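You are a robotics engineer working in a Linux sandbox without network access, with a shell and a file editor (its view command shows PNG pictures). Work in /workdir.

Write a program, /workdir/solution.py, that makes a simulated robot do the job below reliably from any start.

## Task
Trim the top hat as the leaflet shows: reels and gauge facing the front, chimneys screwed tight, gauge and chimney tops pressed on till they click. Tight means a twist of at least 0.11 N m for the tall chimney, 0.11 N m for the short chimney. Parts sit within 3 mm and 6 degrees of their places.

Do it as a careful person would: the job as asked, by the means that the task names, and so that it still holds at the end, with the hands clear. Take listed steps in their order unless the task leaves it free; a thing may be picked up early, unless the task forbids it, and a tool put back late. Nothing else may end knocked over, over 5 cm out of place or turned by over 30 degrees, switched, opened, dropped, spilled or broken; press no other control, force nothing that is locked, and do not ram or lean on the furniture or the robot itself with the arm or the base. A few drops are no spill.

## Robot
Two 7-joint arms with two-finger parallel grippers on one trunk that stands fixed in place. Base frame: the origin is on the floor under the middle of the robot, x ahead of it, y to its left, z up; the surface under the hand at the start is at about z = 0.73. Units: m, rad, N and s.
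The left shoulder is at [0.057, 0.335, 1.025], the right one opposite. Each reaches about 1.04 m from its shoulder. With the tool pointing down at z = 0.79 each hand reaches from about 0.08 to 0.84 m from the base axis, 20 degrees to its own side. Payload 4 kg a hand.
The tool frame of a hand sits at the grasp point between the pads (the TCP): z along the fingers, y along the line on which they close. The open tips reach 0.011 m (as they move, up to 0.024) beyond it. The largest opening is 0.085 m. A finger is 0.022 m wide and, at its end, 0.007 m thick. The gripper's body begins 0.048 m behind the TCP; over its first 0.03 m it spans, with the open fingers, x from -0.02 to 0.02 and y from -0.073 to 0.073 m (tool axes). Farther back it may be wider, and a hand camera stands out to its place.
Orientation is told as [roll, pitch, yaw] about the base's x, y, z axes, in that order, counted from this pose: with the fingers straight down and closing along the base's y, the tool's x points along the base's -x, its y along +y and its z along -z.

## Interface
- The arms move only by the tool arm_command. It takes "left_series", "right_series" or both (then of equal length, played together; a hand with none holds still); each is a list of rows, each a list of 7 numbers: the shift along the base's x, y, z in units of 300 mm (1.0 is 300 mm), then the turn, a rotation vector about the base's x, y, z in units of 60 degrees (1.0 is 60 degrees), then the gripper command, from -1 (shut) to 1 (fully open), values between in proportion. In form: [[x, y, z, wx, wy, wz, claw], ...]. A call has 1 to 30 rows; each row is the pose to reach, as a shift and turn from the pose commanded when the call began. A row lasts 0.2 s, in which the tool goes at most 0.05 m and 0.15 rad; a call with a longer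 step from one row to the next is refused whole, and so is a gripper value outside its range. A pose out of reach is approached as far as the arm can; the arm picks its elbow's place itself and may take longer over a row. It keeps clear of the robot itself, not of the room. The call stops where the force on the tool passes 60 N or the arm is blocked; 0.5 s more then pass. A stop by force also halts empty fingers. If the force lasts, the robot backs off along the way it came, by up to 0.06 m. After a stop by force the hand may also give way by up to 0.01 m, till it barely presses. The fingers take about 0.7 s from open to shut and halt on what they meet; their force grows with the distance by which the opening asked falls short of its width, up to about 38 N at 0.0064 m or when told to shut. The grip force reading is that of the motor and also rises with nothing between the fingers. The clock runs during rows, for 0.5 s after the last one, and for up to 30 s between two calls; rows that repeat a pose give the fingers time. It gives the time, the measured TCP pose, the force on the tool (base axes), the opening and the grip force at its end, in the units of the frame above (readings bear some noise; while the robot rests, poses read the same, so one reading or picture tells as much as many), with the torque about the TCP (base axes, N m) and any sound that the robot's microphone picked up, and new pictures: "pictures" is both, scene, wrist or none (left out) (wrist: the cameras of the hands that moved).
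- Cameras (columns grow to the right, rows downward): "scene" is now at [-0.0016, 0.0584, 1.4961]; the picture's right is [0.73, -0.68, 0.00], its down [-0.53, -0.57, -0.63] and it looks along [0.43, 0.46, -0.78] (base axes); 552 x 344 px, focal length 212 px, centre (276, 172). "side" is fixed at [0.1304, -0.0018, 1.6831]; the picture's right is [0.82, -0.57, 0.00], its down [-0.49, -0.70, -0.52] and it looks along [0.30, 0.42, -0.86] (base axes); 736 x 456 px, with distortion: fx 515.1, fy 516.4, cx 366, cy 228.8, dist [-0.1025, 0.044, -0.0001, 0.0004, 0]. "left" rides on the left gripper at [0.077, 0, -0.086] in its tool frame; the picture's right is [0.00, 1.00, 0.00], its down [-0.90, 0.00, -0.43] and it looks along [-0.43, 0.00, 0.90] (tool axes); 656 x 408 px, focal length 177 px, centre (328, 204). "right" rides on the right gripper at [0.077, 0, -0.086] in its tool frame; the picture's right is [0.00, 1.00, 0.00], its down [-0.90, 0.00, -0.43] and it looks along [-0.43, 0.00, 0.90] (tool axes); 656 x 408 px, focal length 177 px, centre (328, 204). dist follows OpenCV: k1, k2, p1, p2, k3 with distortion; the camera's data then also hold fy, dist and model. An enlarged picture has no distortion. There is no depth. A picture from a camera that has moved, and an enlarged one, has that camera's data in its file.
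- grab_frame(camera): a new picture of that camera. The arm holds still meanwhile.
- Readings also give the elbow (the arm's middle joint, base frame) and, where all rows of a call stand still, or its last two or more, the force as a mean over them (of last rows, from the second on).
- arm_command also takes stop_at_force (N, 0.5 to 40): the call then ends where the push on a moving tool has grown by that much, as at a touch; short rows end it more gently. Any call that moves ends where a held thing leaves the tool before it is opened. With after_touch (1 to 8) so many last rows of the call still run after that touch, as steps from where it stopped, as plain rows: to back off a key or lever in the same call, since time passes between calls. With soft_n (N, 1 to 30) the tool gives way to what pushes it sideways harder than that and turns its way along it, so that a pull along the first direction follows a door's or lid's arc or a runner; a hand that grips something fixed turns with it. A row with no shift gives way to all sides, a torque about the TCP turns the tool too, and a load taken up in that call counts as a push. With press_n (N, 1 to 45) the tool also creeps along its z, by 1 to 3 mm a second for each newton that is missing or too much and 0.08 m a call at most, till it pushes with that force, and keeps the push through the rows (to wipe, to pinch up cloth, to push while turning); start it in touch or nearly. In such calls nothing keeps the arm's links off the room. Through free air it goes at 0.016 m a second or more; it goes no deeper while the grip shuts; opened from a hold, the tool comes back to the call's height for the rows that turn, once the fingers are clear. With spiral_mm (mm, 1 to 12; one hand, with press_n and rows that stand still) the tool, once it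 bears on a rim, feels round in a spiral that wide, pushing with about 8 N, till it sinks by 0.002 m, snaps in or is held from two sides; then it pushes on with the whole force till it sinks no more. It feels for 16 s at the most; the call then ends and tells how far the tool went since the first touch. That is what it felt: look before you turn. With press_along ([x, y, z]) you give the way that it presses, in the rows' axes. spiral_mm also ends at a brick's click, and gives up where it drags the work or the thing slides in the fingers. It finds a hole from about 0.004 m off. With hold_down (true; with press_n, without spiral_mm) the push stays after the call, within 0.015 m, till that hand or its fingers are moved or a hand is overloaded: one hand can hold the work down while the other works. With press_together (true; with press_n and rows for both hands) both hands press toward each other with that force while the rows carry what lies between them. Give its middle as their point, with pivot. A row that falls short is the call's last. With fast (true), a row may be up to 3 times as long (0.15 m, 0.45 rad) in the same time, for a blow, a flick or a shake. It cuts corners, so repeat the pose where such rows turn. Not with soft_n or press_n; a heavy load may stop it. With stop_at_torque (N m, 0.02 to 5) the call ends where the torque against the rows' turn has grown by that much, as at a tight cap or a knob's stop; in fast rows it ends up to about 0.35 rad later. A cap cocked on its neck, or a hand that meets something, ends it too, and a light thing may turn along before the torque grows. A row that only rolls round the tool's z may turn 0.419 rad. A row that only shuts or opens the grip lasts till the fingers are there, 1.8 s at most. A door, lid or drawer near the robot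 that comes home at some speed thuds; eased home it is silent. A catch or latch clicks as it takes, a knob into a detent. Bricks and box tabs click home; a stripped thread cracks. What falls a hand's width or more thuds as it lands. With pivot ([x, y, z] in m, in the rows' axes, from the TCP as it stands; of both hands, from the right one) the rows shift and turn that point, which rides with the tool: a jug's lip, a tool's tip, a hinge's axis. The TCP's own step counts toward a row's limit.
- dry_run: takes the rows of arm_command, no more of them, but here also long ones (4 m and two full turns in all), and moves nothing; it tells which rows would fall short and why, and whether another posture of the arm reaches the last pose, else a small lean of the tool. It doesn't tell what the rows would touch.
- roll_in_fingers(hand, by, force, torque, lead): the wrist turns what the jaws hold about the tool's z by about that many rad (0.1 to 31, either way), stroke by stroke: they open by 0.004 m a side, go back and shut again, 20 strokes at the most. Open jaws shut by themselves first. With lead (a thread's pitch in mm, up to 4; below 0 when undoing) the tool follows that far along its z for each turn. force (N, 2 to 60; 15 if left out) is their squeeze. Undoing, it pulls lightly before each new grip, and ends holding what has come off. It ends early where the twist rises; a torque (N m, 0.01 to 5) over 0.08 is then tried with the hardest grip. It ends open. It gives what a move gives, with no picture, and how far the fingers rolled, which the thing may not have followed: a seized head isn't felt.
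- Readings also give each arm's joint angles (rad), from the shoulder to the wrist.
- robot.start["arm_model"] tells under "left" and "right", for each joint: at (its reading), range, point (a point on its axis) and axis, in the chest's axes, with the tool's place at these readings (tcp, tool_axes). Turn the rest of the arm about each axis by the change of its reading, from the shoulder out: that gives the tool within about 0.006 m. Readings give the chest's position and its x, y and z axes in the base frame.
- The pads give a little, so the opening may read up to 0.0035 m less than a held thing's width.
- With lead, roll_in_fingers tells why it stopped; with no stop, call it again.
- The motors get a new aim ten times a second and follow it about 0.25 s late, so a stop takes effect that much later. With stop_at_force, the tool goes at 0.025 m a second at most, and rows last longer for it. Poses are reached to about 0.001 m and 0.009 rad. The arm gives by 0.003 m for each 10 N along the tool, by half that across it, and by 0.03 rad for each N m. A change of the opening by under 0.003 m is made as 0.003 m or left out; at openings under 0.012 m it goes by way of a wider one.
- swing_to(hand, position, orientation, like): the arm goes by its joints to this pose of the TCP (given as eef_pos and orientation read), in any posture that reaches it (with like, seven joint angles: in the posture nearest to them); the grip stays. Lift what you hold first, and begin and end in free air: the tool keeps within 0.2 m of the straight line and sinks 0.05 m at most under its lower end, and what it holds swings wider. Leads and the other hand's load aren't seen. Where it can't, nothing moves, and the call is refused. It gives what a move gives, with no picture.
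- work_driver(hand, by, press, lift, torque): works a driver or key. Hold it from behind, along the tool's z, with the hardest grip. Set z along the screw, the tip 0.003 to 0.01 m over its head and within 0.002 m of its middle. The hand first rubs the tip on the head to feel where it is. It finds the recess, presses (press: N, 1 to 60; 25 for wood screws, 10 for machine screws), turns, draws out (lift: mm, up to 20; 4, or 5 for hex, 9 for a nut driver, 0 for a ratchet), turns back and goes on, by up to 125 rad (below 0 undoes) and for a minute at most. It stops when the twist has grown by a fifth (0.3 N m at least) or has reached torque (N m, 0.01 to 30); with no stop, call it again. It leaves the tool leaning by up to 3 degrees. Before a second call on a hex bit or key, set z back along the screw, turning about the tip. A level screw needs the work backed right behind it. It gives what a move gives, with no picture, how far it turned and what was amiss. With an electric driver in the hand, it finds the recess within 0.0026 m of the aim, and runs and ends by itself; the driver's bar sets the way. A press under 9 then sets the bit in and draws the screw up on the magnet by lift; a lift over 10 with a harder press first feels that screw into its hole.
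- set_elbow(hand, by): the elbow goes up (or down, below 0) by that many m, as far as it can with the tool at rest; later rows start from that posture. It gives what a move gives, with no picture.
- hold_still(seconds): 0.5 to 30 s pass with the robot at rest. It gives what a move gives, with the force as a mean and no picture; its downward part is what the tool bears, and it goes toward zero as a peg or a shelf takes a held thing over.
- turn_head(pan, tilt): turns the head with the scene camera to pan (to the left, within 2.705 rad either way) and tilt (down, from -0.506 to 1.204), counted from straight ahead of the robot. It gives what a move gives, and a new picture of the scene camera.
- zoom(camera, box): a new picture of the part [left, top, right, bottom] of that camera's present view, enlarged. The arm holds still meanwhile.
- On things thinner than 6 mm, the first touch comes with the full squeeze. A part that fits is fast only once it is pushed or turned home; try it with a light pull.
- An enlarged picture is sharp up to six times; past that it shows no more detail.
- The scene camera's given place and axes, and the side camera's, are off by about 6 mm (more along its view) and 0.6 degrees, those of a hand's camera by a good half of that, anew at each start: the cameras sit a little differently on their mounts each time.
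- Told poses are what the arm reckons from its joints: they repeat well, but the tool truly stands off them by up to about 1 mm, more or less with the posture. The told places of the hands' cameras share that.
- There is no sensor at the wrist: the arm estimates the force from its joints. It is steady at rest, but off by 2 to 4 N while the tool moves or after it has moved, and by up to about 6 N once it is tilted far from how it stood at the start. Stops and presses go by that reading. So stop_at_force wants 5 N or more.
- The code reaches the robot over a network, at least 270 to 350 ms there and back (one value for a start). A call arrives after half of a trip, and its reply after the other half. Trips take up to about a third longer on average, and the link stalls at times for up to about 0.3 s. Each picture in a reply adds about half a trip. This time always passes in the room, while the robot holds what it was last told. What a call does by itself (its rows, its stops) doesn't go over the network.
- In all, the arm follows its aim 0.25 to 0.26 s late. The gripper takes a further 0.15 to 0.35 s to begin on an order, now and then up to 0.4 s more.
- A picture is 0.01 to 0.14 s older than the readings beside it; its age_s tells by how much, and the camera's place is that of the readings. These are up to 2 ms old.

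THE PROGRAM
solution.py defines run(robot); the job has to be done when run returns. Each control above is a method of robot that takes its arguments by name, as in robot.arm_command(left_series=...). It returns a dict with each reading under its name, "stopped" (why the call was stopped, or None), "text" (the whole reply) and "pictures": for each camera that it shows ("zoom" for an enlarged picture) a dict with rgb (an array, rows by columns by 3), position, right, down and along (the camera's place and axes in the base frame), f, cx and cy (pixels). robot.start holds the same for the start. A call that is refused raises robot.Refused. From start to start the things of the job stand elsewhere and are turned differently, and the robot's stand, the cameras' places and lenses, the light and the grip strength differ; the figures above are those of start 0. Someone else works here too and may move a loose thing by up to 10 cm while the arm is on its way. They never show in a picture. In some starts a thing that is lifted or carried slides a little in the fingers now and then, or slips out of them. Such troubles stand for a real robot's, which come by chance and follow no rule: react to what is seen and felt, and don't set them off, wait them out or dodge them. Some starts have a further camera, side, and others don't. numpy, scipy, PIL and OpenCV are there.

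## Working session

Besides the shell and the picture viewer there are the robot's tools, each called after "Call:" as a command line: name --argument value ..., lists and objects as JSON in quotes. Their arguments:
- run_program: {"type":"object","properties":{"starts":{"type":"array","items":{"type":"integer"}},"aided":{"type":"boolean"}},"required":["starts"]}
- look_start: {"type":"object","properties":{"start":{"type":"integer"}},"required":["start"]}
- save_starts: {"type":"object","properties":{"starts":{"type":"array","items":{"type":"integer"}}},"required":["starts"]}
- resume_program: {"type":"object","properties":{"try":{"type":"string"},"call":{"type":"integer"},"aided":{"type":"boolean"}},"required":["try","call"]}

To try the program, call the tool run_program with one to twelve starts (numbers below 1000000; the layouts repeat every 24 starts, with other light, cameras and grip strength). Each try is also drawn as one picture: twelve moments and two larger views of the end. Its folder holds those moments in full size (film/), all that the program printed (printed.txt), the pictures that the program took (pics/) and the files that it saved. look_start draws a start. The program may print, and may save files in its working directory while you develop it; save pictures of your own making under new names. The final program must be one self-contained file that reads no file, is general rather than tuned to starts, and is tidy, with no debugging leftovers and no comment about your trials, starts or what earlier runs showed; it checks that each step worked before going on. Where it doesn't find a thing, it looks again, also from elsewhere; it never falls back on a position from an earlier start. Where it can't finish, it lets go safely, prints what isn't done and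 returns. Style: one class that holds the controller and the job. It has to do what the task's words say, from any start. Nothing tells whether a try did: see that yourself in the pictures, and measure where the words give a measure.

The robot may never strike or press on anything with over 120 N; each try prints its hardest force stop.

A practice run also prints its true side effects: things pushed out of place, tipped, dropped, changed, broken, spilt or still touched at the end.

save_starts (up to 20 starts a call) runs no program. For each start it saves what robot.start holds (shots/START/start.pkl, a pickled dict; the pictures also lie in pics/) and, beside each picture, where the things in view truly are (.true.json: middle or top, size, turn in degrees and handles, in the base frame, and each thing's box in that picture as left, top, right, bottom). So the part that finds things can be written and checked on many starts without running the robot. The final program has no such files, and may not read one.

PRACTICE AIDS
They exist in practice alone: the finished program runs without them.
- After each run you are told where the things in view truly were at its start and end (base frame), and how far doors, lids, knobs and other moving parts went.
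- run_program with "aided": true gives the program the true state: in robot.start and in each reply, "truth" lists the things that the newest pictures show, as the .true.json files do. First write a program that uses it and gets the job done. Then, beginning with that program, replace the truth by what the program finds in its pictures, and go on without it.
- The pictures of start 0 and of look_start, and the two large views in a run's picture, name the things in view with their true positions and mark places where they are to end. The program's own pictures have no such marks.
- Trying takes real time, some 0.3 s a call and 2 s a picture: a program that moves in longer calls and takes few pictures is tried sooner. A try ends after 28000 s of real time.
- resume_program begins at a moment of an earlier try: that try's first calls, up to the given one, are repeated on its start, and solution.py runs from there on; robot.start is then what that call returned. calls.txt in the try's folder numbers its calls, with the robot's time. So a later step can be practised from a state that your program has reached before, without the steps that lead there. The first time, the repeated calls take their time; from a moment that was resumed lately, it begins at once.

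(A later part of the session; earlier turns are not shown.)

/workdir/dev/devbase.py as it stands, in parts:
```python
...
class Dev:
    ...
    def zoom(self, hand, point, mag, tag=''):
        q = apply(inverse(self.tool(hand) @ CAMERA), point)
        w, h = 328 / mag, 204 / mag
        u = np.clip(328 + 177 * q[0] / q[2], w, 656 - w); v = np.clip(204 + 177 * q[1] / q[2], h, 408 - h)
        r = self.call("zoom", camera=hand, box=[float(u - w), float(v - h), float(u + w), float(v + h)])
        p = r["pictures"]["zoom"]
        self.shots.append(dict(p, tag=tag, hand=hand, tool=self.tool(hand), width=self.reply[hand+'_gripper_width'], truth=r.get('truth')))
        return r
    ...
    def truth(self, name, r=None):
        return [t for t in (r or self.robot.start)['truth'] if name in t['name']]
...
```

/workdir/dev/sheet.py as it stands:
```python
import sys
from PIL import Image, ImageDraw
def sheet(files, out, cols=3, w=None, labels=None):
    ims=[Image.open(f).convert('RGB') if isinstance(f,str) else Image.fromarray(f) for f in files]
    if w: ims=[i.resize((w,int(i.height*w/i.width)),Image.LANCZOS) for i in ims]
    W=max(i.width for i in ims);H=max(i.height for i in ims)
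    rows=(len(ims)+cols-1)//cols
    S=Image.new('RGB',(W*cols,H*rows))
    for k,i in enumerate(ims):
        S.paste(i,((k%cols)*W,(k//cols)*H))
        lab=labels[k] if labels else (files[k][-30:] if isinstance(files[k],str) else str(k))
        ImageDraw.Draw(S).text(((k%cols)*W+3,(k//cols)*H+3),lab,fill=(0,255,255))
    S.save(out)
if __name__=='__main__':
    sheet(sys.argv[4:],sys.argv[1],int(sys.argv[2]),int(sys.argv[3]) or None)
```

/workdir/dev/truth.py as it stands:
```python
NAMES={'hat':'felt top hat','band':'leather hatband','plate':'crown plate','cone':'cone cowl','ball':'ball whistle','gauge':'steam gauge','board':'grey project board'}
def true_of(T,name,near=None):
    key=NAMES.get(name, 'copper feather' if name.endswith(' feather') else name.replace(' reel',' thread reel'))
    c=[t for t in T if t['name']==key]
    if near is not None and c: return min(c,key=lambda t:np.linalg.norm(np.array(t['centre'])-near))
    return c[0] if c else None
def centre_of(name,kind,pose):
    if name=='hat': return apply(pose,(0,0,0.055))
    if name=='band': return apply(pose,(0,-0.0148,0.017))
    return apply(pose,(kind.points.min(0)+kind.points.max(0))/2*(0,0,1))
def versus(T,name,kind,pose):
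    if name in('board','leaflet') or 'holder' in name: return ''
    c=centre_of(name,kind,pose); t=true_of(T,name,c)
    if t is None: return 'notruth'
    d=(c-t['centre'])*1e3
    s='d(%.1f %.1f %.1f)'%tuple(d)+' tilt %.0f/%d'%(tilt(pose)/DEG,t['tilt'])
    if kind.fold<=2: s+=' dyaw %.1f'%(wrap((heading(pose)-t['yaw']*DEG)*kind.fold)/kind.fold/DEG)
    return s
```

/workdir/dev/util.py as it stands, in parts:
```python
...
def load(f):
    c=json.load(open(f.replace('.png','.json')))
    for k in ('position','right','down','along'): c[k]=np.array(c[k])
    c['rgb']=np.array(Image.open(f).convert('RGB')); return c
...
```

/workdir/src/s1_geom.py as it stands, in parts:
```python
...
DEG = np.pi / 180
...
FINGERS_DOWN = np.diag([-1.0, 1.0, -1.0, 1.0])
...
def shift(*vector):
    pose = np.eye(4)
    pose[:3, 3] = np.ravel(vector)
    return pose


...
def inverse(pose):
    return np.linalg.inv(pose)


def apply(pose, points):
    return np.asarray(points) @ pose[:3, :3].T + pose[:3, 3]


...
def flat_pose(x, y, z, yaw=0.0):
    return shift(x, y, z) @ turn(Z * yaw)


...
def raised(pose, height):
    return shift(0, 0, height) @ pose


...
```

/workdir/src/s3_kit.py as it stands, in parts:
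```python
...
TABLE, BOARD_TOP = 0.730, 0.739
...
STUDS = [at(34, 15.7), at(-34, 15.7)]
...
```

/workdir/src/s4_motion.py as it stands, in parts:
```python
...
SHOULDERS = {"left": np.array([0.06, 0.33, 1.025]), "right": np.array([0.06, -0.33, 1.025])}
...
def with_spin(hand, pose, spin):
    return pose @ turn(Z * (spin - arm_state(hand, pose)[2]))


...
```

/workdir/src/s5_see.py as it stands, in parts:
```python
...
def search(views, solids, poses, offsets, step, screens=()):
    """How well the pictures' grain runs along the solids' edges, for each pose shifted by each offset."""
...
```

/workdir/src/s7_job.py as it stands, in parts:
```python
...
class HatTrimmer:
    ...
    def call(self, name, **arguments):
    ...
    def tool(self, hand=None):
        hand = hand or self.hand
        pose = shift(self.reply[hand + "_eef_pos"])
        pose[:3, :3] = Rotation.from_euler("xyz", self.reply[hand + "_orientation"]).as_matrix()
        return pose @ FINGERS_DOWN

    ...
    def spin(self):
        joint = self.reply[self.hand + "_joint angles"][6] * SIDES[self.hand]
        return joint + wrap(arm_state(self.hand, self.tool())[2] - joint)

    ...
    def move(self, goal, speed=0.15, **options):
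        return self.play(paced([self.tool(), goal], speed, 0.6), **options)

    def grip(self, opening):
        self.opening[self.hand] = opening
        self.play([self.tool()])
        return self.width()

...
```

```bash
cd /workdir; cut -c1-260 runs/009_start6/printed.txt | tail -32; echo; cut -c1-260 runs/010_start4/printed.txt | tail -8; echo; cut -c1-220 runs/012_start4/printed.txt | tail -30
```

```text
green grip t 78.9 wall 93 p [0.3291, 0.1703, 0.7789] err [-0.9  0.3 -0.1] [-0.   0.2  0.1] F [-1.3, -0.6, 0.1] M [0.05, -0.17, 0.01] w 0.0281 ff 35.7 j3,7 -0.368 0.485 spin 1.04 |  
green up t 82.5 wall 98 p [0.3291, 0.1706, 0.9906] err [-0.9  0.6  0.6] [ 0.  -0.   0.1] F [1.8, 0.3, -0.5] M [-0.11, 0.28, -0.21] w 0.0269 ff 35.5 j3,7 -0.698 0.935 spin 1.04 |  
  ! t 91.5 wall 115 p [0.3348, 0.4998, 0.7855] err [0. 0. 0.] [0. 0. 0.] F [-0.3, -0.7, 0.8] M [0.16, 0.06, 0.05] w 0.0269 ff 35.8 j3,7 -0.084 0.412 spin 0.53 | stopped in row 8 (left hand): the force on the tool changed by as much as was asked; the commanded 
green short by [-0.2 -0.2  0. ]
purple grip t 105.3 wall 132 p [0.3842, 0.1953, 0.7788] err [-0.8  0.3 -0.2] [-0.1  0.4 -0.1] F [1.9, 1.6, -0.2] M [-0.12, 0.31, -0.07] w 0.0281 ff 35.9 j3,7 -0.403 0.67 spin 1.18 |  
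purple up t 108.9 wall 138 p [0.385, 0.1954, 0.9907] err [0.  0.4 0.7] [-0.1  0.3 -0.1] F [1.0, 0.1, 0.2] M [0.18, 0.17, -0.16] w 0.0281 ff 35.6 j3,7 -0.679 1.014 spin 1.18 |  
  ! t 119.3 wall 160 p [0.3785, 0.4109, 0.7856] err [0. 0. 0.] [0. 0. 0.] F [-0.1, 1.0, -0.1] M [-0.03, 0.02, 0.01] w 0.0281 ff 35.6 j3,7 -0.096 -0.773 spin -0.64 | stopped in row 8 (left hand): the force on the tool changed by as much as was asked; the comman
purple short by [-0.3  0.7  0.1]
   truth [('felt top hat', [0.449, 0.5, 0.794], -90.0, 0), ('leather hatb', [0.433, 0.501, 0.76], -90.0, 0), ('red thread r', [0.378, 0.589, 0.764], 128.0, 0), ('yellow threa', [0.325, 0.35, 0.757], -90.0, 0), ('green thread', [0.335, 0.499, 0.764], -17.0, 0),
plate grip t 133.3 wall 178 p [0.4529, 0.275, 0.7699] err [-0.1  0.  -0.1] [ 0.  -0.2  0.1] F [-1.3, 0.3, -0.9] M [-0.07, -0.35, 0.08] w 0.0189 ff 35.7 j3,7 -0.239 -0.443 spin -0.14 |  
plate up t 136.9 wall 185 p [0.4527, 0.2749, 0.9897] err [-0.3 -0.1 -0.3] [-0.1 -0.1  0.2] F [-1.5, -0.7, -2.0] M [0.11, -0.14, -0.23] w 0.0189 ff 35.3 j3,7 -0.405 -0.267 spin -0.14 |  
plate short by [-0.3 -0.3 -1.5]
   truth [('felt top hat', [0.449, 0.5, 0.794], -90.0, 0), ('crown plate', [0.445, 0.5, 0.84], -90.0, 0)]
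short grip t 158.2 wall 220 p [0.4449, 0.1749, 0.7672] err [-0.1 -0.1  0.2] [0.  0.  0.1] F [0.7, -0.4, 0.4] M [0.19, -0.01, 0.06] w 0.0264 ff 35.3 j3,7 -0.267 -0.703 spin -0.38 |  
short up t 161.8 wall 227 p [0.4452, 0.175, 0.9896] err [ 0.2  0.  -0.4] [0.  0.  0.1] F [1.1, 0.7, -1.5] M [-0.03, 0.31, -0.14] w 0.0264 ff 35.7 j3,7 -0.428 -0.531 spin -0.38 |  
  ! t 169.8 wall 243 p [0.4651, 0.4656, 0.866] err [0. 0. 0.] [0. 0. 0.] F [2.4, 0.4, 1.7] M [-0.02, 0.23, -0.02] w 0.0264 ff 36.1 j3,7 -0.012 -1.004 spin -1.00 | stopped in row 8 (left hand): the force on the tool changed by as much as was asked; the commande
short short by [ 0.4 -0.4  5. ]
   truth [('felt top hat', [0.449, 0.5, 0.794], -90.0, 0), ('short chimne', [0.465, 0.466, 0.861], -14.0, 0)]
roll t 179.6 wall 284 p [0.4651, 0.4657, 0.8653] err [0. 0. 0.] [0. 0. 0.] F [-0.5, 0.3, -0.6] M [-0.03, 0.06, 0.06] w 0.0408 ff 0.1 j3,7 -0.654 1.703 spin 2.13 |  fingers rolled: 3.142 strokes: 2
   truth [('felt top hat', [0.449, 0.5, 0.794], -90.0, 0), ('short chimne', [0.465, 0.466, 0.86], 166.0, 0)]
roll t 199.5 wall 343 p [0.465, 0.4651, 0.8651] err [0. 0. 0.] [0. 0. 0.] F [1.1, 0.7, 0.4] M [-0.06, 0.2, -0.1] w 0.0408 ff 0.0 j3,7 -0.595 1.74 spin 2.13 |  fingers rolled: 3.142 strokes: 3
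   truth [('felt top hat', [0.449, 0.5, 0.794], -90.0, 0), ('short chimne', [0.465, 0.466, 0.859], -14.0, 0)]
roll t 219.7 wall 424 p [0.4652, 0.4655, 0.8646] err [0. 0. 0.] [0. 0. 0.] F [2.5, -0.1, -0.3] M [-0.03, 0.26, 0.06] w 0.0408 ff 0.2 j3,7 -0.579 1.756 spin 2.13 |  fingers rolled: 3.142 strokes: 3
   truth [('felt top hat', [0.449, 0.5, 0.794], -90.0, 0), ('short chimne', [0.465, 0.466, 0.859], 166.0, 0)]
roll t 239.9 wall 508 p [0.4649, 0.4653, 0.8641] err [0. 0. 0.] [0. 0. 0.] F [-1.0, -0.1, -0.2] M [0.11, -0.07, 0.04] w 0.0408 ff 0.0 j3,7 -0.569 1.765 spin 2.14 |  fingers rolled: 3.142 strokes: 3
   truth [('felt top hat', [0.45, 0.5, 0.794], -90.0, 0), ('short chimne', [0.465, 0.466, 0.858], -14.0, 0)]
roll t 260.1 wall 581 p [0.4653, 0.4658, 0.8634] err [0. 0. 0.] [0. 0. 0.] F [-0.1, -0.1, 0.1] M [0.19, -0.13, 0.01] w 0.0408 ff 0.0 j3,7 -0.559 1.77 spin 2.14 |  fingers rolled: 3.142 strokes: 3
   truth [('felt top hat', [0.45, 0.5, 0.794], -90.0, 0), ('short chimne', [0.466, 0.466, 0.858], 166.0, 0)]
roll t 280.0 wall 657 p [0.4653, 0.4654, 0.8631] err [0. 0. 0.] [0. 0. 0.] F [-0.2, -0.4, 0.6] M [-0.1, 0.13, 0.01] w 0.0408 ff 0.1 j3,7 -0.552 1.773 spin 2.14 |  fingers rolled: 3.142 strokes: 3
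   truth [('felt top hat', [0.45, 0.5, 0.794], -90.0, 0), ('short chimne', [0.466, 0.466, 0.857], -14.0, 0)]
roll t 292.9 wall 708 p [0.4655, 0.465, 0.8632] err [0. 0. 0.] [0. 0. 0.] F [0.7, 0.0, 0.1] M [-0.12, 0.22, -0.22] w 0.0408 ff 0.2 j3,7 -0.62 1.974 spin 2.39 | the twist at the wrist rose to the torque asked for fingers rolled: 0.035 strokes: 2 stopped: the tw
   truth [('felt top hat', [0.45, 0.499, 0.794], -90.0, 0), ('short chimne', [0.466, 0.465, 0.857], -28.0, 0)]

short up t 50.2 wall 106 p [0.5518, -0.1325, 0.9909] err [-0.6  0.6  0.9] [-0.1  0.   0.1] F [0.5, -1.4, -0.9] M [0.28, -0.16, -0.12] w 0.0 ff 17.5 j3,7 -0.194 -0.243 spin -0.11 | 
  ! t 57.8 wall 118 p [0.7709, 0.0576, 0.8737] err [0. 0. 0.] [0. 0. 0.] F [0.2, -0.8, -0.5] M [0.25, -0.14, -0.12] w 0.0 ff 18.2 j3,7 -0.11 -0.122 spin -0.02 | stopped in row 7 (left hand): the force on the tool ; 
short short by [-0.5 -0.3  9.8]
   truth [('felt top hat', [0.79, 0.091, 0.794], -135.0, 0), ('short chimne', [0.562, -0.133, 0.762], -138.0, 0)]
  ! t 59.8 wall 127 p [0.7721, 0.0597, 0.8746] err [0. 0. 0.] [0. 0. 0.] F [1.3, -2.0, -0.5] M [0.39, -0.11, -0.09] w 0.0 ff 18.4 j3,7 -0.286 0.157 spin 0.40 | stopped in row 3 (left hand): the torque grew by the amount asked; the commanded pose is now the mea
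stroke 0 t 59.8 wall 127 p [0.7721, 0.0597, 0.8746] err [0. 0. 0.] [0. 0. 0.] F [1.3, -2.0, -0.5] M [0.39, -0.11, -0.09] w 0.0 ff 18.4 j3,7 -0.286 0.157 spin 0.40 | stopped in row 3 (left hand): the torque grew by the amount asked; the commanded pose is now th
   truth [('felt top hat', [0.79, 0.091, 0.794], -135.0, 0), ('short chimne', [0.562, -0.133, 0.762], -138.0, 0)]
still t 61.6 wall 131 p [0.7715, 0.059, 0.8745] err [-0.6 -0.7 -0.1] [-0.   0.  -0.1] F [1.0, -1.5, -0.8] M [0.31, -0.12, -0.16] w 0.0 ff 18.1 j3,7 -0.286 0.157 spin 0.40 | 

  shut t 71.0 wall 76 p [0.7688, 0.0505, 0.8764] err [-0.4 -0.7 -0.2] [-0.1  0.5  0.2] F [0.3, -4.3, 1.8] M [0.5, 0.11, 0.19] w 0.0256 ff 31.4 j3,7 0.374 -1.105 spin -1.26 | 
stroke 1 t 74.4 wall 91 p [0.7721, 0.0605, 0.876] err [-0.3  0.7 -0.3] [ 0.5  0.2 -0.2] F [-0.3, -1.5, 1.2] M [0.63, -0.06, -0.14] w 0.0256 ff 31.4 j3,7 -0.665 0.941 spin 1.23 | 
  shut t 80.7 wall 99 p [0.7689, 0.0495, 0.8762] err [-0.3 -1.7 -0.1] [-0.5  0.1 -0.2] F [1.0, -3.1, 0.0] M [0.13, -0.2, -0.13] w 0.0268 ff 31.6 j3,7 0.361 -1.11 spin -1.26 | 
stroke 2 t 84.5 wall 113 p [0.7719, 0.0605, 0.8755] err [-0.5  0.7 -0.4] [ 0.4  0.4 -0. ] F [-2.6, -1.9, 0.5] M [0.1, -0.26, -0.1] w 0.0268 ff 31.6 j3,7 -0.674 0.934 spin 1.23 | 
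  shut t 90.9 wall 121 p [0.7696, 0.0521, 0.8752] err [ 0.4  0.9 -0.7] [-0.1  0.3 -0.2] F [1.9, -2.0, -1.0] M [0.45, -0.02, 0.03] w 0.0268 ff 31.3 j3,7 0.382 -1.098 spin -1.26 | 
  ! t 94.7 wall 134 p [0.7715, 0.0599, 0.8749] err [0. 0. 0.] [0. 0. 0.] F [0.3, -2.2, 0.2] M [0.28, -0.35, 0.01] w 0.0268 ff 32.0 j3,7 -0.59 0.737 spin 1.07 | stopped in row 13 (left hand): the torque grew by the amount
   truth [('felt top hat', [0.788, 0.09, 0.794], -137.0, 0), ('short chimne', [0.774, 0.055, 0.86], -109.0, 0)]
  shut t 101.3 wall 149 p [0.7683, 0.0507, 0.8771] err [-0.9 -0.5  1.5] [-0.1 -0.1 -0. ] F [0.2, -1.9, 1.9] M [0.19, 0.05, 0.23] w 0.0256 ff 32.4 j3,7 0.405 -1.1 spin -1.26 | 
stroke 4 t 104.8 wall 166 p [0.772, 0.0604, 0.8766] err [-0.4  0.6  1.4] [0.2 0.1 0.3] F [-1.6, 0.7, 2.0] M [0.32, -0.34, -0.13] w 0.0256 ff 31.9 j3,7 -0.654 0.939 spin 1.23 | 
  shut t 111.3 wall 177 p [0.7685, 0.0506, 0.8754] err [-0.7 -0.6  0.2] [ 0.2 -0.   0.1] F [1.8, -1.3, 0.1] M [0.19, 0.02, 0.07] w 0.0268 ff 31.9 j3,7 0.417 -1.096 spin -1.26 | 
stroke 5 t 114.8 wall 194 p [0.7708, 0.0594, 0.8759] err [-1.6 -0.4  1. ] [ 0.2 -0.1 -0. ] F [-2.5, -2.4, 4.8] M [0.62, -0.37, -0.17] w 0.0256 ff 31.7 j3,7 -0.644 0.948 spin 1.23 | 
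  shut t 121.3 wall 203 p [0.7682, 0.0498, 0.8755] err [-1.  -1.4  0.6] [-0.   0.1 -0. ] F [1.6, -3.7, 0.8] M [0.25, -0.06, 0.03] w 0.0268 ff 32.3 j3,7 0.428 -1.089 spin -1.26 | 
stroke 6 t 124.8 wall 216 p [0.7706, 0.0589, 0.8744] err [-1.8 -0.9 -0.1] [0.1 0.2 0.3] F [-1.6, -3.1, 1.9] M [0.26, -0.23, -0.1] w 0.0264 ff 32.1 j3,7 -0.634 0.946 spin 1.23 | 
   truth [('felt top hat', [0.787, 0.088, 0.794], -139.0, 0), ('short chimne', [0.772, 0.054, 0.859], -53.0, 0)]
  shut t 132.1 wall 226 p [0.7686, 0.051, 0.8755] err [-0.6 -0.2  1. ] [0.1 0.1 0.3] F [-1.0, -0.9, -0.5] M [0.31, -0.17, -0.06] w 0.0268 ff 31.4 j3,7 0.408 -1.101 spin -1.26 | 
stroke 7 t 136.7 wall 242 p [0.7708, 0.0587, 0.8765] err [-1.6 -1.1  2.3] [0.3 0.2 0.1] F [-2.8, -0.4, 3.0] M [0.38, -0.19, -0.15] w 0.0252 ff 31.9 j3,7 -0.649 0.942 spin 1.23 | 
  shut t 143.2 wall 253 p [0.7678, 0.0501, 0.876] err [-1.4 -1.1  1.8] [-0.   0.1  0.1] F [-0.4, -2.0, 1.1] M [0.32, 0.06, 0.11] w 0.0256 ff 31.7 j3,7 0.422 -1.093 spin -1.26 | 
stroke 8 t 146.6 wall 269 p [0.7709, 0.0587, 0.8757] err [-1.5 -1.1  1.8] [0.2 0.1 0.1] F [-3.6, -3.9, 3.0] M [0.37, -0.29, -0.12] w 0.0256 ff 31.5 j3,7 -0.641 0.948 spin 1.23 | 
  shut t 153.1 wall 278 p [0.7682, 0.0487, 0.8763] err [-1.  -2.5  2.4] [ 0.1  0.  -0. ] F [0.6, -3.7, 1.5] M [0.38, -0.06, -0.02] w 0.0252 ff 31.8 j3,7 0.431 -1.087 spin -1.26 | 
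stroke 9 t 156.9 wall 291 p [0.7708, 0.0583, 0.8758] err [-1.6 -1.5  2.3] [ 0.2  0.1 -0.1] F [-1.3, -2.3, 4.7] M [0.4, 0.04, -0.03] w 0.0252 ff 32.0 j3,7 -0.632 0.955 spin 1.24 | 
   truth [('felt top hat', [0.787, 0.087, 0.794], -139.0, 0), ('short chimne', [0.772, 0.052, 0.858], 8.0, 0)]
  shut t 164.6 wall 307 p [0.7686, 0.0508, 0.8746] err [-0.6 -0.4  1.1] [-0.   0.1  0.1] F [1.4, -1.1, 2.0] M [0.17, 0.04, 0.0] w 0.0268 ff 31.9 j3,7 0.414 -1.096 spin -1.26 | 
  ! t 167.8 wall 318 p [0.7687, 0.0554, 0.8743] err [0. 0. 0.] [0. 0. 0.] F [0.9, -2.7, 1.1] M [0.21, -0.44, -0.05] w 0.0268 ff 32.0 j3,7 -0.204 0.058 spin 0.24 | stopped in row 8 (left hand): the torque grew by the amou
   truth [('felt top hat', [0.787, 0.087, 0.794], -139.0, 0), ('short chimne', [0.772, 0.053, 0.857], -49.0, 0)]
  shut t 174.8 wall 330 p [0.769, 0.0505, 0.8735] err [-0.2 -0.7  0.3] [ 0.1  0.3 -0. ] F [-1.0, -1.4, -0.1] M [0.4, -0.15, -0.01] w 0.0272 ff 31.9 j3,7 0.421 -1.089 spin -1.26 | 
stroke 11 t 178.2 wall 345 p [0.7714, 0.0585, 0.8733] err [-1.  -1.3  0.5] [-0.1 -0.2  0.2] F [-3.8, -1.9, 0.4] M [0.38, -0.35, 0.06] w 0.0268 ff 32.0 j3,7 -0.642 0.951 spin 1.24 | 
  shut t 184.6 wall 353 p [0.7683, 0.0499, 0.8744] err [-0.9 -1.3  1.6] [-0.1 -0.2 -0.1] F [0.2, -1.3, 3.6] M [0.12, 0.07, 0.06] w 0.0256 ff 32.1 j3,7 0.438 -1.086 spin -1.26 | 
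  ! t 187.0 wall 361 p [0.7676, 0.0554, 0.8741] err [0. 0. 0.] [0. 0. 0.] F [-1.4, -2.3, 0.3] M [0.22, -0.17, -0.01] w 0.0256 ff 31.8 j3,7 -0.03 -0.171 spin -0.15 | stopped in row 7 (left hand): the torque grew by the am
   truth [('felt top hat', [0.789, 0.087, 0.794], -140.0, 0), ('short chimne', [0.774, 0.053, 0.857], 161.0, 0)]
still t 188.8 wall 371 p [0.7673, 0.0552, 0.8741] err [-0.3 -0.2  0. ] [0.  0.1 0. ] F [-1.8, -1.3, 0.8] M [0.2, -0.12, -0.01] w 0.0256 ff 31.4 j3,7 -0.03 -0.173 spin -0.15 | 
```

```bash
cd /workdir; grep -n "roll_in_fingers" runs/009_start6/solution.py | cut -c1-250; grep "twist" runs/009_start6/printed.txt | cut -c170-500; cat > solution.py <<'E'
import numpy as np, re
def run(robot):
    def tr(tag,r):
        z=robot.zoom(camera='left',box=[200,100,460,260]); T={t['name']:t for t in z['truth']}
        h,c=T['felt top hat'],T['tall chimney']
        print(tag,'hat',h['yaw'],h['centre'],'chim',c['yaw'],c['centre'][2],'yaw %.1f'%np.degrees(r['left_orientation'][2]),'z',r['left_eef_pos'][2],'F',r['left_wrist_force'],'Mz',r['left_moment'][2],'w',r['left_gripper_width'],r['left_finger_force'],[l for l in r['text'].split('\n') if re.search('sound|heard|click|thud|crack|twist',l,re.I)],r['stopped'] or '')
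    def go(dz=0,a=0,claw=-1,n=2):
        return robot.arm_command(left_series=[[0,0,dz/300*(k+1)/n,0,0,-a/60*(k+1)/n,claw] for k in range(n)])
    tr('start',robot.start)
    for k in range(4): tr('turn',go(a=8))
    tr('open',go(claw=-.1,n=1)); go(a=-32,claw=-.1,n=5); tr('shut',go(n=1))
    tr('press',go(dz=-2))
    for k in range(6): tr('turn',go(a=8))
    tr('open',go(claw=-.1,n=1)); go(a=-48,dz=2,claw=-.1,n=7)
    for tq in (0.12,0.2,0.3):
        r=robot.roll_in_fingers(hand='left',by=1.0,force=15,torque=tq,lead=1.25); tr('roll %.2f'%tq,r); print([l for l in r['text'].split('\n') if re.search('rolled|strokes|stopped',l)])
    tr('shut',go(n=1)); tr('press',go(dz=-4))
    for k in range(6): tr('turn',go(a=15,n=3))
E
```

```text
258:        r=b.call('roll_in_fingers',hand='left',by=3.14,force=20,torque=0.14,lead=1.25); b.aim['left']=b.tool('left'); b.rep('left','roll'); tell(b,'felt','short')
 at the wrist rose to the torque asked for fingers rolled: 0.035 strokes: 2 stopped: the twist at the wrist rose to the torque asked for
```

Call:
resume_program --try "027_start7" --call 295 --aided true

```text
start 7: the program ran to its end; ended at 723 s after 53 calls; force stops 0; side effects: th tall is still touched; picture: runs/028_start7/film.png
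truly, at the start (base frame, m): felt top hat middle [0.4, 0.55, 0.794], turned -90.0 degrees; leather hatband middle [0.333, 0.873, 0.756], turned -140.0 degrees; red thread reel middle [0.275, 0.28, 0.757], turned -90.0 degrees; yellow thread reel middle [0.275, 0.4, 0.757], turned -90.0 degrees; green thread reel middle [0.27, 0.235, 0.757], turned 42.0 degrees; blue thread reel middle [0.275, 0.34, 0.757], turned -90.0 degrees; purple thread reel middle [0.345, 0.232, 0.757], turned -31.0 degrees; copper feather middle [0.525, 0.295, 0.8], turned -90.0 degrees; copper feather middle [0.525, 0.235, 0.8], turned -90.0 degrees; crown plate middle [0.459, 0.136, 0.748], turned -158.0 degrees; tall chimney middle [0.46, 0.225, 0.773], turned -90.0 degrees; cone cowl middle [0.222, 0.29, 0.742], turned 104.0 degrees; short chimney middle [0.395, 0.225, 0.762], turned -90.0 degrees; ball whistle middle [0.598, 0.21, 0.743], turned -106.0 degrees; steam gauge middle [0.52, 0.37, 0.769], turned -90.0 degrees; grey project board middle [0.4, 0.55, 0.746], turned -90.0 degrees
truly, at the end (base frame, m): felt top hat middle [0.405, 0.549, 0.793], turned -104.0 degrees; leather hatband middle [0.389, 0.553, 0.76], turned -103.0 degrees; red thread reel middle [0.355, 0.653, 0.764], turned -5.0 degrees; yellow thread reel middle [0.315, 0.621, 0.764], turned 7.0 degrees; green thread reel middle [0.292, 0.575, 0.764], turned 179.0 degrees; blue thread reel middle [0.293, 0.524, 0.764], turned 52.0 degrees; purple thread reel middle [0.315, 0.478, 0.764], turned -97.0 degrees; copper feather middle [0.525, 0.295, 0.8], turned -90.0 degrees; copper feather middle [0.525, 0.235, 0.8], turned -90.0 degrees; crown plate middle [0.402, 0.551, 0.839], turned -104.0 degrees; tall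 chimney middle [0.428, 0.579, 0.866], turned 83.0 degrees; cone cowl middle [0.222, 0.29, 0.742], turned 104.0 degrees; short chimney middle [0.412, 0.512, 0.856], turned -121.0 degrees; ball whistle middle [0.598, 0.21, 0.743], turned -106.0 degrees; steam gauge middle [0.52, 0.37, 0.769], turned -90.0 degrees; grey project board middle [0.4, 0.55, 0.746], turned -90.0 degrees
hat -98.0 [0.403, 0.553, 0.794] chim -153.0 0.867 yaw -100.9 z 0.8615 F [1.6, -0.6, 5.1] Mz -0.11 w 0.027 24.5 [] 
turn hat -98.0 [0.403, 0.554, 0.794] chim -162.0 0.867 yaw -108.9 z 0.8614 F [-2.6, 1.5, 2.2] Mz 0.06 w 0.027 24.6 [] 
turn hat -98.0 [0.404, 0.554, 0.794] chim -170.0 0.867 yaw -117.1 z 0.8615 F [0.0, 0.3, 1.7] Mz 0.15 w 0.027 25.0 [] 
turn hat -98.0 [0.404, 0.553, 0.794] chim -178.0 0.867 yaw -125.1 z 0.8614 F [-0.1, 0.9, 3.1] Mz 0.25 w 0.027 25.0 [] 
turn hat -99.0 [0.405, 0.553, 0.794] chim 174.0 0.867 yaw -132.9 z 0.8613 F [-2.6, -0.1, 4.3] Mz 0.14 w 0.027 24.9 [] 
open hat -99.0 [0.405, 0.553, 0.794] chim 174.0 0.867 yaw -133.1 z 0.8611 F [-1.6, -2.2, 1.4] Mz 0.12 w 0.038 0.1 [] 
roll 0.12 hat -98.0 [0.405, 0.554, 0.794] chim 174.0 0.867 yaw -96.1 z 0.8627 F [1.6, -1.4, -1.1] Mz 0.02 w 0.0422 0.0 ['stopped: the twist at the wrist rose to the torque asked for'] the twist at the wrist rose to the torque asked for
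['fingers rolled: 0.035', 'strokes: 2', 'stopped: the twist at the wrist rose to the torque asked for']
roll 0.20 hat -98.0 [0.406, 0.555, 0.794] chim 174.0 0.867 yaw -97.0 z 0.8634 F [0.3, -1.3, 0.7] Mz -0.04 w 0.041 0.0 ['stopped: the twist at the wrist rose to the torque asked for'] the twist at the wrist rose to the torque asked for
['fingers rolled: 0.0', 'strokes: 2', 'stopped: the twist at the wrist rose to the torque asked for']
roll 0.30 hat -102.0 [0.406, 0.555, 0.794] chim 170.0 0.867 yaw -154.6 z 0.8638 F [0.2, -1.3, 0.5] Mz -0.02 w 0.041 0.0 [] 
['fingers rolled: 0.995', 'strokes: 1']
shut hat -102.0 [0.406, 0.555, 0.794] chim 170.0 0.867 yaw -154.6 z 0.8639 F [0.2, -2.1, 2.4] Mz 0.05 w 0.0281 24.7 [] 
press hat -102.0 [0.406, 0.555, 0.794] chim 170.0 0.867 yaw -154.5 z 0.8637 F [0.9, -1.6, 8.3] Mz -0.02 w 0.0281 25.1 [] 
turn hat -102.0 [0.407, 0.555, 0.793] chim 155.0 0.867 yaw -169.4 z 0.8634 F [-0.8, 1.1, 10.1] Mz 0.12 w 0.0281 24.6 [] 
turn hat -102.0 [0.407, 0.555, 0.793] chim 141.0 0.867 yaw 175.7 z 0.8633 F [1.5, 2.0, 5.3] Mz 0.22 w 0.0281 25.1 [] 
turn hat -103.0 [0.407, 0.554, 0.793] chim 126.0 0.867 yaw 160.8 z 0.8627 F [2.3, 1.2, 0.7] Mz 0.01 w 0.0281 24.4 [] 
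turn hat -103.0 [0.407, 0.553, 0.793] chim 111.0 0.867 yaw 146.0 z 0.8625 F [4.9, 3.5, 3.4] Mz 0.11 w 0.0281 25.1 [] 
turn hat -103.0 [0.406, 0.552, 0.793] chim 97.0 0.867 yaw 131.1 z 0.8626 F [4.5, 3.1, 6.1] Mz 0.18 w 0.0281 24.6 [] 
turn hat -104.0 [0.405, 0.549, 0.793] chim 83.0 0.866 yaw 115.9 z 0.8622 F [3.0, 0.5, 4.4] Mz 0.08 w 0.0281 24.7 []
```

```bash
cd /workdir; sed -n '7,16p' runs/028_start7/printed.txt | cut -c1-150; sed -n '290,299p' runs/027_start7/calls.txt | tr '\n' ';'; head -3 runs/028_start7/calls.txt; sed -n '290,299p' runs/028_start7/calls.txt | tr '\n' ';'
```

```text
shut hat -98.0 [0.404, 0.552, 0.794] chim -134.0 0.868 yaw -85.1 z 0.8622 F [3.5, -2.3, 0.0] Mz 0.19 w 0.0274 24.9 [] 
press hat -98.0 [0.403, 0.553, 0.794] chim -136.0 0.867 yaw -85.1 z 0.8617 F [2.4, -1.4, 2.3] Mz 0.12 w 0.0274 25.2 [] 
turn hat -98.0 [0.403, 0.553, 0.794] chim -146.0 0.867 yaw -93.2 z 0.8617 F [0.9, -1.2, 8.2] Mz -0.01 w 0.027 24.8 [] 
turn hat -98.0 [0.403, 0.553, 0.794] chim -153.0 0.867 yaw -100.9 z 0.8615 F [1.6, -0.6, 5.1] Mz -0.11 w 0.027 24.5 [] 
turn hat -98.0 [0.403, 0.554, 0.794] chim -162.0 0.867 yaw -108.9 z 0.8614 F [-2.6, 1.5, 2.2] Mz 0.06 w 0.027 24.6 [] 
turn hat -98.0 [0.404, 0.554, 0.794] chim -170.0 0.867 yaw -117.1 z 0.8615 F [0.0, 0.3, 1.7] Mz 0.15 w 0.027 25.0 [] 
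turn hat -98.0 [0.404, 0.553, 0.794] chim -178.0 0.867 yaw -125.1 z 0.8614 F [-0.1, 0.9, 3.1] Mz 0.25 w 0.027 25.0 [] 
turn hat -99.0 [0.405, 0.553, 0.794] chim 174.0 0.867 yaw -132.9 z 0.8613 F [-2.6, -0.1, 4.3] Mz 0.14 w 0.027 24.9 [] 
open hat -99.0 [0.405, 0.553, 0.794] chim 174.0 0.867 yaw -133.1 z 0.8611 F [-1.6, -2.2, 1.4] Mz 0.12 w 0.038 0.1 [] 
roll 0.12 hat -98.0 [0.405, 0.554, 0.794] chim 174.0 0.867 yaw -96.1 z 0.8627 F [1.6, -1.4, -1.1] Mz 0.02 w 0.0422 0.0 ['stopped: the twist at the wri
290 636.2 s arm_command;291 638.0 s arm_command;292 639.5 s arm_command;293 639.8 s zoom;294 642.1 s arm_command;295 643.5 s arm_command;296 645.4 s arm_command;297 647.0 s arm_command;298 647.4 s zoom;299 649.7 s arm_command;1 8.5 s swing_to
2 17.2 s swing_to
3 20.6 s arm_command
290 636.2 s arm_command;291 638.0 s arm_command;292 639.5 s arm_command;293 639.8 s zoom;294 642.1 s arm_command;295 643.5 s arm_command;296 643.9 s zoom;297 645.3 s arm_command;298 645.6 s zoom;299 647.0 s arm_command;
```

```bash
cd /workdir; sed -n '1,6p' runs/028_start7/printed.txt | cut -c1-150
```

```text
start hat -98.0 [0.403, 0.551, 0.794] chim -132.0 0.868 yaw -85.3 z 0.8619 F [3.5, -0.2, 0.9] Mz -0.02 w 0.0277 25.1 [] 
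turn hat -98.0 [0.403, 0.551, 0.794] chim -134.0 0.868 yaw -92.8 z 0.8622 F [1.1, -0.8, -1.8] Mz 0.13 w 0.0281 24.8 [] 
turn hat -98.0 [0.403, 0.551, 0.794] chim -134.0 0.868 yaw -100.8 z 0.8622 F [1.2, -2.7, 1.0] Mz 0.08 w 0.0281 24.3 [] 
turn hat -98.0 [0.403, 0.552, 0.794] chim -134.0 0.868 yaw -109.1 z 0.8622 F [1.4, -2.3, -0.3] Mz 0.22 w 0.0277 24.4 [] 
turn hat -98.0 [0.403, 0.552, 0.794] chim -134.0 0.868 yaw -116.6 z 0.8619 F [-1.2, -4.2, -0.6] Mz 0.23 w 0.027 24.9 [] 
open hat -98.0 [0.404, 0.552, 0.794] chim -134.0 0.868 yaw -116.9 z 0.8618 F [0.5, -0.8, 0.6] Mz -0.01 w 0.038 0.0 [] 
```

```bash
cd /workdir; cat dev/mock.py; cat > dev/c21.py <<'E'
exec(open('/workdir/dev/lib.py').read()); exec(open('/workdir/dev/truth.py').read())
for n in range(12):
    T={}
    for f in glob.glob(f'shots/{n}/pics/*.true.json')+glob.glob(f'shots/{n}/*.true.json'):
        j=json.load(open(f)); j=j if isinstance(j,list) else j.get('things',j)
        for t in j: T[(t['name'],tuple(t['centre']))]=t
    T=list(T.values()); h=true_of(T,'hat'); H=flat_pose(*h['centre'][:2],BOARD_TOP,h['yaw']*DEG)
    d=[[round(np.linalg.norm(((H@s)[:3,3]-SHOULDERS[k])[:2])*1e3) for k in SHOULDERS] for s in STUDS]
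    rest=[(t['name'][:4],*np.round(apply(inverse(H),t['centre'])[:2]*1e3).astype(int).tolist()) for t in T if any(w in t['name'] for w in('chim','cone','ball','gauge','feather'))]
    rest=sorted(rest,key=lambda r:np.hypot(*r[1:]))[:3]
    print(n,h['centre'][:2],h['yaw'],'short',d[0],'tall',d[1],'toward L %.0f R %.0f'%tuple(np.arctan2(*apply(inverse(H),SHOULDERS[k])[1::-1])/DEG for k in SHOULDERS),rest)
E
python3 dev/c21.py
```

```text
exec(open('/workdir/dev/lib.py').read()); exec(open('/workdir/dev/truth.py').read())
class R:
    class Refused(Exception): pass
CARDAT={0:(1,185),1:(-8,185),2:(3,176),3:(14,194),4:(-16,189),5:(13,186),6:(9,170),7:(-6,179),8:(7,176),9:(-54,192),10:(-25,200),11:(8,185)}
def from_truth(t,kind,name):
    c=np.array(t['centre'])
    if t['tilt']<15:
        p=flat_pose(*c[:2],t['foot_top_z'][0] if t['tilt']<1 else 0.739,t['yaw']*DEG)
        return p@at(0,14.8)@at(0,0,0,BYAW) if name=='band' else p
    rest=min(kind.rests,key=lambda r:abs(tilt(r)/DEG-t['tilt']))
    return flat_pose(*c[:2],0.73 if c[2]<0.745 and name=='cone' else 0.739,t['yaw']*DEG+YAW)@rest
class Mock(HatTrimmer):
    def __init__(s,n):
        r=R(); r.start=pickle.load(open(f'shots/{n}/start.pkl','rb')); super().__init__(r); s.reply=dict(r.start); s.clock=0; s.pics=0; s.log=[]; s.n=n
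        s.T=[]
        for f in glob.glob(f'shots/{n}/pics/*.true.json'):
            T=json.load(open(f)); T=T if isinstance(T,list) else T['things']
            s.T+=[t for t in T if not any(t['centre']==o['centre'] for o in s.T)]
        s.want=0
    def call(s,name,**a):
        if name=='arm_command':
            rows=np.array(a[s.hand+'_series']); T0=s.tool(); prev=T0
            for r in rows:
                T=nudge(T0,np.r_[r[:3]*0.3,r[3:6]*60*DEG]); d,w=difference(prev,T); prev=T
                assert np.linalg.norm(d)<0.05 and np.linalg.norm(w)<0.15,(d,w)
                st=arm_state(s.hand,T)
                if (st[0]>0.733 or st[0]<0.24 or st[1]>2.1 or abs(st[2])>2.95) and not(s.log and s.log[-1][0]=='!'): s.log.append('!reach%s'%np.round(st,3))
            s.clock+=0.2*len(rows)+0.85
            s.reply[s.hand+'_eef_pos']=T[:3,3]; s.reply[s.hand+'_orientation']=Rotation.from_matrix((T@FINGERS_DOWN)[:3,:3]).as_euler('xyz')
            s.reply[s.hand+'_gripper_width']=s.opening[s.hand] or s.want
            j=[0]*7; j[6]=arm_state(s.hand,T)[2]*(1 if s.hand=='left' else -1); j[1]=1; s.reply[s.hand+'_joint angles']=j; s.reply['text']='click'
        return s.reply
    def swivel(s): return SWIVEL
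    def well_posed(s): return True
    def working_pose(s):
        t0=time.time(); p=super().working_pose(); d,w=difference(s.home,p); s.log.append('hat %.0f %.0f %.0fs'%(np.linalg.norm(d)*1e3,w[2]/DEG,time.time()-t0)); return p
    def picture(s,*a): s.pics+=1; return Record()
    def locate(s,*a,**k): return True
    def look_in_hand(s): s.pics+=1
    def take_hold(s,name,hand,grasp,width): s.want=width; return super().take_hold(name,hand,grasp,width)
    def hat_turn(s,axis): s.pics+=1; return 10*DEG if list(s.turns.values())[-1]>3.1 else 0
    def check(s,name):
        s.on_hat.append(name); s.pics+=1
        if LEAFLET[name].joint=='screw': s.turns[name]=0.; s.things[name].pose=raised(s.things[name].pose,PITCH*THREAD_TURNS)
        if name==STOP: raise SystemExit
    def get_ready(s):
        t=true_of(s.T,'hat'); H=flat_pose(*t['centre'][:2],BOARD_TOP,t['yaw']*DEG); top=apply(H,0.09*Z)
        s.use(s.nearest_hand(top)); s.view_from(top+0.12*s.toward_arm(top)+0.3*Z,top)
        s.note('hat',HAT,H); s.note('board',BOARD,H); s.note('leaflet',CARD,H@at(*CARDAT.get(s.n,(0,185)),-9))
        s.calibrated=[h for h in SHOULDERS if h==s.hand or np.linalg.norm(H[:2,3]-SHOULDERS[h][:2])<0.87]
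        F=[t for t in s.T if 'feather' in t['name']]
        for name,p in LEAFLET.items():
            t=F.pop() if 'feather' in name else true_of(s.T,name)
            s.note(name,p.shape,from_truth(t,p.shape,name))
            if p.shape.holder and t['tilt']<5:
                s.things[name].entry=p.shape.holder.solids[0].z[1]; s.note(s.missing(p.shape.holder)[0],p.shape.holder,s.things[name].pose)
        if 'gauge holder' not in s.things: s.note('gauge holder',LOW_HOLDER,H@at(180,120))
    def plan(s,name):
        t0=time.time(); m=super().plan(name); lean=lambda T:np.arccos(min(1,-T[2,2]))/DEG; P=s.things[name].pose@m.grasp
        s.log.append('%s:%s %.0f/%.0f%s%s%s'%(name[:3]+name[-1],m.hand[0],lean(P),lean(m.goal),'v'*bool(min(P[2,0],m.goal[2,0])<-0.1),'' if m.place is LEAFLET[name] else '(stop w%.0f)'%(m.width*1e3),' %.0fs'%(time.time()-t0) if time.time()-t0>1.5 else '')); return m
    def strokes(s,name):
        t0=time.time(); r=super().strokes(name); s.log.append('screw:%s %.0f sw%.0f %.0fs'%(r[0][0],np.arccos(min(1,-r[1][2,2]))/DEG,r[3]/DEG,time.time()-t0)); return r
YAW=0; BYAW=0; STOP=None
def mock(n):
    m=Mock(n); t0=time.time()
    try: m.run()
    except Trouble as e: m.log.append('FAIL '+str(e))
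    except SystemExit: pass
    print(n,'cpu %.0f sim %.0f pics %d'%(time.time()-t0,m.clock,m.pics),', '.join(m.log),flush=True)
if __name__=='__main__':
  if sys.argv[1]=='band':
    STOP='band'
    for n in map(int,sys.argv[2:]):
        for BYAW in (0,90,180,270): mock(n)
  else:
    for n in map(int,sys.argv[1:]): mock(n)
0 [0.45, 0.5] -90.0 short [428, 893] tall [454, 955] toward L -66 R -25 [('ball', -21, -184), ('stea', 180, 120), ('copp', 255, 125)]
1 [0.431, 0.545] -90.0 short [427, 926] tall [460, 988] toward L -60 R -23 [('stea', 179, 120), ('copp', 254, 125), ('tall', 325, 60)]
2 [0.742, 0.106] -135.0 short [717, 780] tall [748, 846] toward L -63 R -12 [('stea', 180, 120), ('copp', 255, 126), ('ball', 231, -191)]
3 [0.731, -0.027] -135.0 short [766, 710] tall [786, 774] toward L -73 R -21 [('stea', 181, 119), ('copp', 256, 123), ('shor', 325, -7)]
4 [0.788, 0.091] -135.0 short [766, 813] tall [796, 878] toward L -63 R -15 [('stea', 178, 122), ('copp', 254, 127), ('shor', 325, -2)]
5 [0.75, 0.055] -136.0 short [744, 762] tall [771, 827] toward L -66 R -15 [('ball', 199, -1), ('stea', 180, 120), ('copp', 255, 125)]
6 [0.45, 0.5] -90.0 short [428, 893] tall [454, 955] toward L -66 R -25 [('stea', 180, 120), ('copp', 255, 125), ('shor', 325, -5)]
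7 [0.4, 0.55] -90.0 short [401, 918] tall [437, 981] toward L -57 R -21 [('stea', 180, 120), ('copp', 255, 125), ('cone', 260, -178)]
8 [0.742, 0.035] -135.0 short [746, 746] tall [771, 811] toward L -68 R -17 [('cone', 23, -178), ('stea', 180, 120), ('copp', 255, 124)]
9 [0.437, 0.493] -90.0 short [413, 881] tall [439, 943] toward L -67 R -25 [('stea', 180, 120), ('copp', 255, 125), ('shor', 325, -5)]
10 [0.757, 0.004] -135.0 short [774, 746] tall [796, 810] toward L -70 R -19 [('stea', 179, 121), ('copp', 255, 126), ('shor', 325, -4)]
11 [0.39, 0.605] -89.0 short [422, 966] tall [463, 1029] toward L -51 R -20 [('stea', 203, 100), ('copp', 255, 124), ('tall', 325, 58)]
```

```bash
cd /workdir; cat > solution.py <<'E'
import numpy as np, re
def run(robot):
    def tr(tag,r):
        z=robot.zoom(camera='left',box=[200,100,460,260]); T={t['name']:t for t in z['truth']}
        h,c=T['felt top hat'],T['cone cowl']
        print(tag,'hat',h['centre'][2],'cone',c['foot_top_z'][0],c['tilt'],'z',r['left_eef_pos'][2],'F',r['left_wrist_force'],'w',r['left_gripper_width'],[l for l in r['text'].split('\n') if re.search('sound|heard|click|thud|crack|twist|micro',l,re.I)],r['stopped'] or '')
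    def go(dz=0,claw=-1,n=2):
        return robot.arm_command(left_series=[[0,0,dz/300*(k+1)/n,0,0,0,claw] for k in range(n)])
    tr('start',robot.start)
    for k in range(13):
        r=go(dz=-1.5); tr('down',r)
        if r['left_wrist_force'][2]>35: break
    print(r.keys())
E
```

```text
(no output)
```

Call:
resume_program --try "027_start7" --call 375 --aided true

```text
start 7: the program ran to its end; ended at 796 s after 27 calls; force stops 0; side effects: th cowl is still touched; picture: runs/029_start7/film.png
truly, at the start (base frame, m): felt top hat middle [0.4, 0.55, 0.794], turned -90.0 degrees; leather hatband middle [0.333, 0.873, 0.756], turned -140.0 degrees; red thread reel middle [0.275, 0.28, 0.757], turned -90.0 degrees; yellow thread reel middle [0.275, 0.4, 0.757], turned -90.0 degrees; green thread reel middle [0.27, 0.235, 0.757], turned 42.0 degrees; blue thread reel middle [0.275, 0.34, 0.757], turned -90.0 degrees; purple thread reel middle [0.345, 0.232, 0.757], turned -31.0 degrees; copper feather middle [0.525, 0.295, 0.8], turned -90.0 degrees; copper feather middle [0.525, 0.235, 0.8], turned -90.0 degrees; crown plate middle [0.459, 0.136, 0.748], turned -158.0 degrees; tall chimney middle [0.46, 0.225, 0.773], turned -90.0 degrees; cone cowl middle [0.222, 0.29, 0.742], turned 104.0 degrees; short chimney middle [0.395, 0.225, 0.762], turned -90.0 degrees; ball whistle middle [0.598, 0.21, 0.743], turned -106.0 degrees; steam gauge middle [0.52, 0.37, 0.769], turned -90.0 degrees; grey project board middle [0.4, 0.55, 0.746], turned -90.0 degrees
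truly, at the end (base frame, m): felt top hat middle [0.395, 0.549, 0.793], turned -105.0 degrees; leather hatband middle [0.38, 0.554, 0.76], turned -104.0 degrees; red thread reel middle [0.349, 0.654, 0.764], turned -6.0 degrees; yellow thread reel middle [0.308, 0.623, 0.764], turned 6.0 degrees; green thread reel middle [0.285, 0.577, 0.764], turned 178.0 degrees; blue thread reel middle [0.284, 0.527, 0.764], turned 51.0 degrees; purple thread reel middle [0.306, 0.481, 0.764], turned -98.0 degrees; copper feather middle [0.525, 0.295, 0.8], turned -90.0 degrees; copper feather middle [0.525, 0.235, 0.8], turned -90.0 degrees; crown plate middle [0.391, 0.549, 0.839], turned -104.0 degrees; tall chimney middle [0.42, 0.578, 0.867], turned 148.0 degrees; cone cowl middle [0.42, 0.578, 0.904], turned -78.0 degrees; short chimney middle [0.402, 0.512, 0.856], turned -123.0 degrees; ball whistle middle [0.598, 0.21, 0.743], turned -106.0 degrees; steam gauge middle [0.52, 0.37, 0.769], turned -90.0 degrees; grey project board middle [0.4, 0.55, 0.746], turned -90.0 degrees
start hat 0.793 cone 0.897 4 z 0.9283 F [-1.3, 0.1, 1.5] w 0.0334 [] stopped in row 5 (left hand): the force on the tool changed by as much as was asked; the commanded pose now lies on the row's line, as far along as the tool got
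down hat 0.793 cone 0.896 4 z 0.9274 F [-1.0, -0.2, 1.8] w 0.0334 [] 
down hat 0.793 cone 0.895 4 z 0.9257 F [-0.5, 1.4, 0.9] w 0.0334 [] 
down hat 0.793 cone 0.893 4 z 0.9243 F [-0.7, -0.1, 0.9] w 0.0334 [] 
down hat 0.793 cone 0.892 4 z 0.9228 F [0.4, -1.1, 0.8] w 0.0334 [] 
down hat 0.793 cone 0.891 4 z 0.9225 F [0.1, -1.4, 3.9] w 0.0334 [] 
down hat 0.793 cone 0.891 4 z 0.922 F [-2.0, -1.8, 8.1] w 0.0334 [] 
down hat 0.793 cone 0.891 4 z 0.9218 F [-5.9, -3.4, 13.2] w 0.0334 [] 
down hat 0.793 cone 0.89 4 z 0.9212 F [-7.4, -4.5, 15.5] w 0.0334 [] 
down hat 0.793 cone 0.89 5 z 0.9209 F [-6.5, -5.2, 15.6] w 0.0334 [] 
down hat 0.793 cone 0.89 6 z 0.9204 F [-7.7, -5.3, 19.3] w 0.0331 [] 
down hat 0.793 cone 0.89 5 z 0.9186 F [-6.7, -7.0, 20.1] w 0.0331 [] 
down hat 0.793 cone 0.891 5 z 0.9177 F [-9.7, -7.0, 20.8] w 0.0331 [] 
down hat 0.793 cone 0.891 5 z 0.9159 F [-9.0, -7.5, 20.6] w 0.0331 [] 
dict_keys(['stopped', 'text', 'time', 'left_eef_pos', 'left_orientation', 'left_wrist_force', 'left_moment', 'left_gripper_width', 'left_finger_force', 'left_joint angles', 'left_elbow', 'right_eef_pos', 'right_orientation', 'right_wrist_force', 'right_moment', 'right_gripper_width', 'right_finger_force', 'right_joint angles', 'right_elbow', "left joints allow a turn about the tool's z of", 'chest position', 'chest axes', 'head pan, tilt', 'truth', 'pictures'])
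```

```bash
cd /workdir; grep -il "heard\|sound\|thud\|click" runs/*/printed.txt runs/*/log.txt | tr '\n' ' '; grep -ih "heard\|sound\|thud" runs/*/printed.txt runs/*/log.txt | cut -c1-200 | head -5
cat > dev/x5.py <<'E'
def run(robot):
    s=HatTrimmer(robot); s.hand='left'
    def tr(tag):
        r=s.reply; z=robot.zoom(camera='left',box=[200,100,460,260]); T={t['name']:t for t in z['truth']}
        h,c=T['felt top hat'],T['cone cowl']
        print(tag,'hat',h['centre'][2],'cone',c['foot_top_z'][0],c['tilt'],'z',r['left_eef_pos'][2],'F',r['left_wrist_force'],[k+':'+str(v) for k,v in r.items() if k not in robot.start and k!='truth'],r['stopped'] or ''); return c
    c=tr('start'); s.move(raised(s.tool(),0.06)); s.grip(0)
    T=with_spin('left',shift(*c['centre'][:2],c['foot_top_z'][1]+0.024+0.03)@FINGERS_DOWN,s.spin())
    T=T@shift(0,0.0035,0)
    s.move(T); s.move(raised(T,-0.029),0.05); tr('above')
    for k in range(16):
        robot_rows=[[0,0,-1.5/300*(j+1)/2,0,0,0,-1] for j in range(2)]
        s.call('arm_command',left_series=robot_rows); tr('down')
        if s.reply['left_wrist_force'][2]>40: break
    s.move(raised(s.tool(),0.03)); tr('up')
E
cat src/s*.py dev/x5.py > solution.py
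```

```text
runs/023_start0/log.txt runs/023_start7/log.txt [109|244]     arm_command stopped: None F [ 0.  -0.3 -1.2] ['heard: thud, thud, thud']
[58|155]     arm_command stopped: None F [ 0.4 -1.9 -1.2] ['heard: thud']
```

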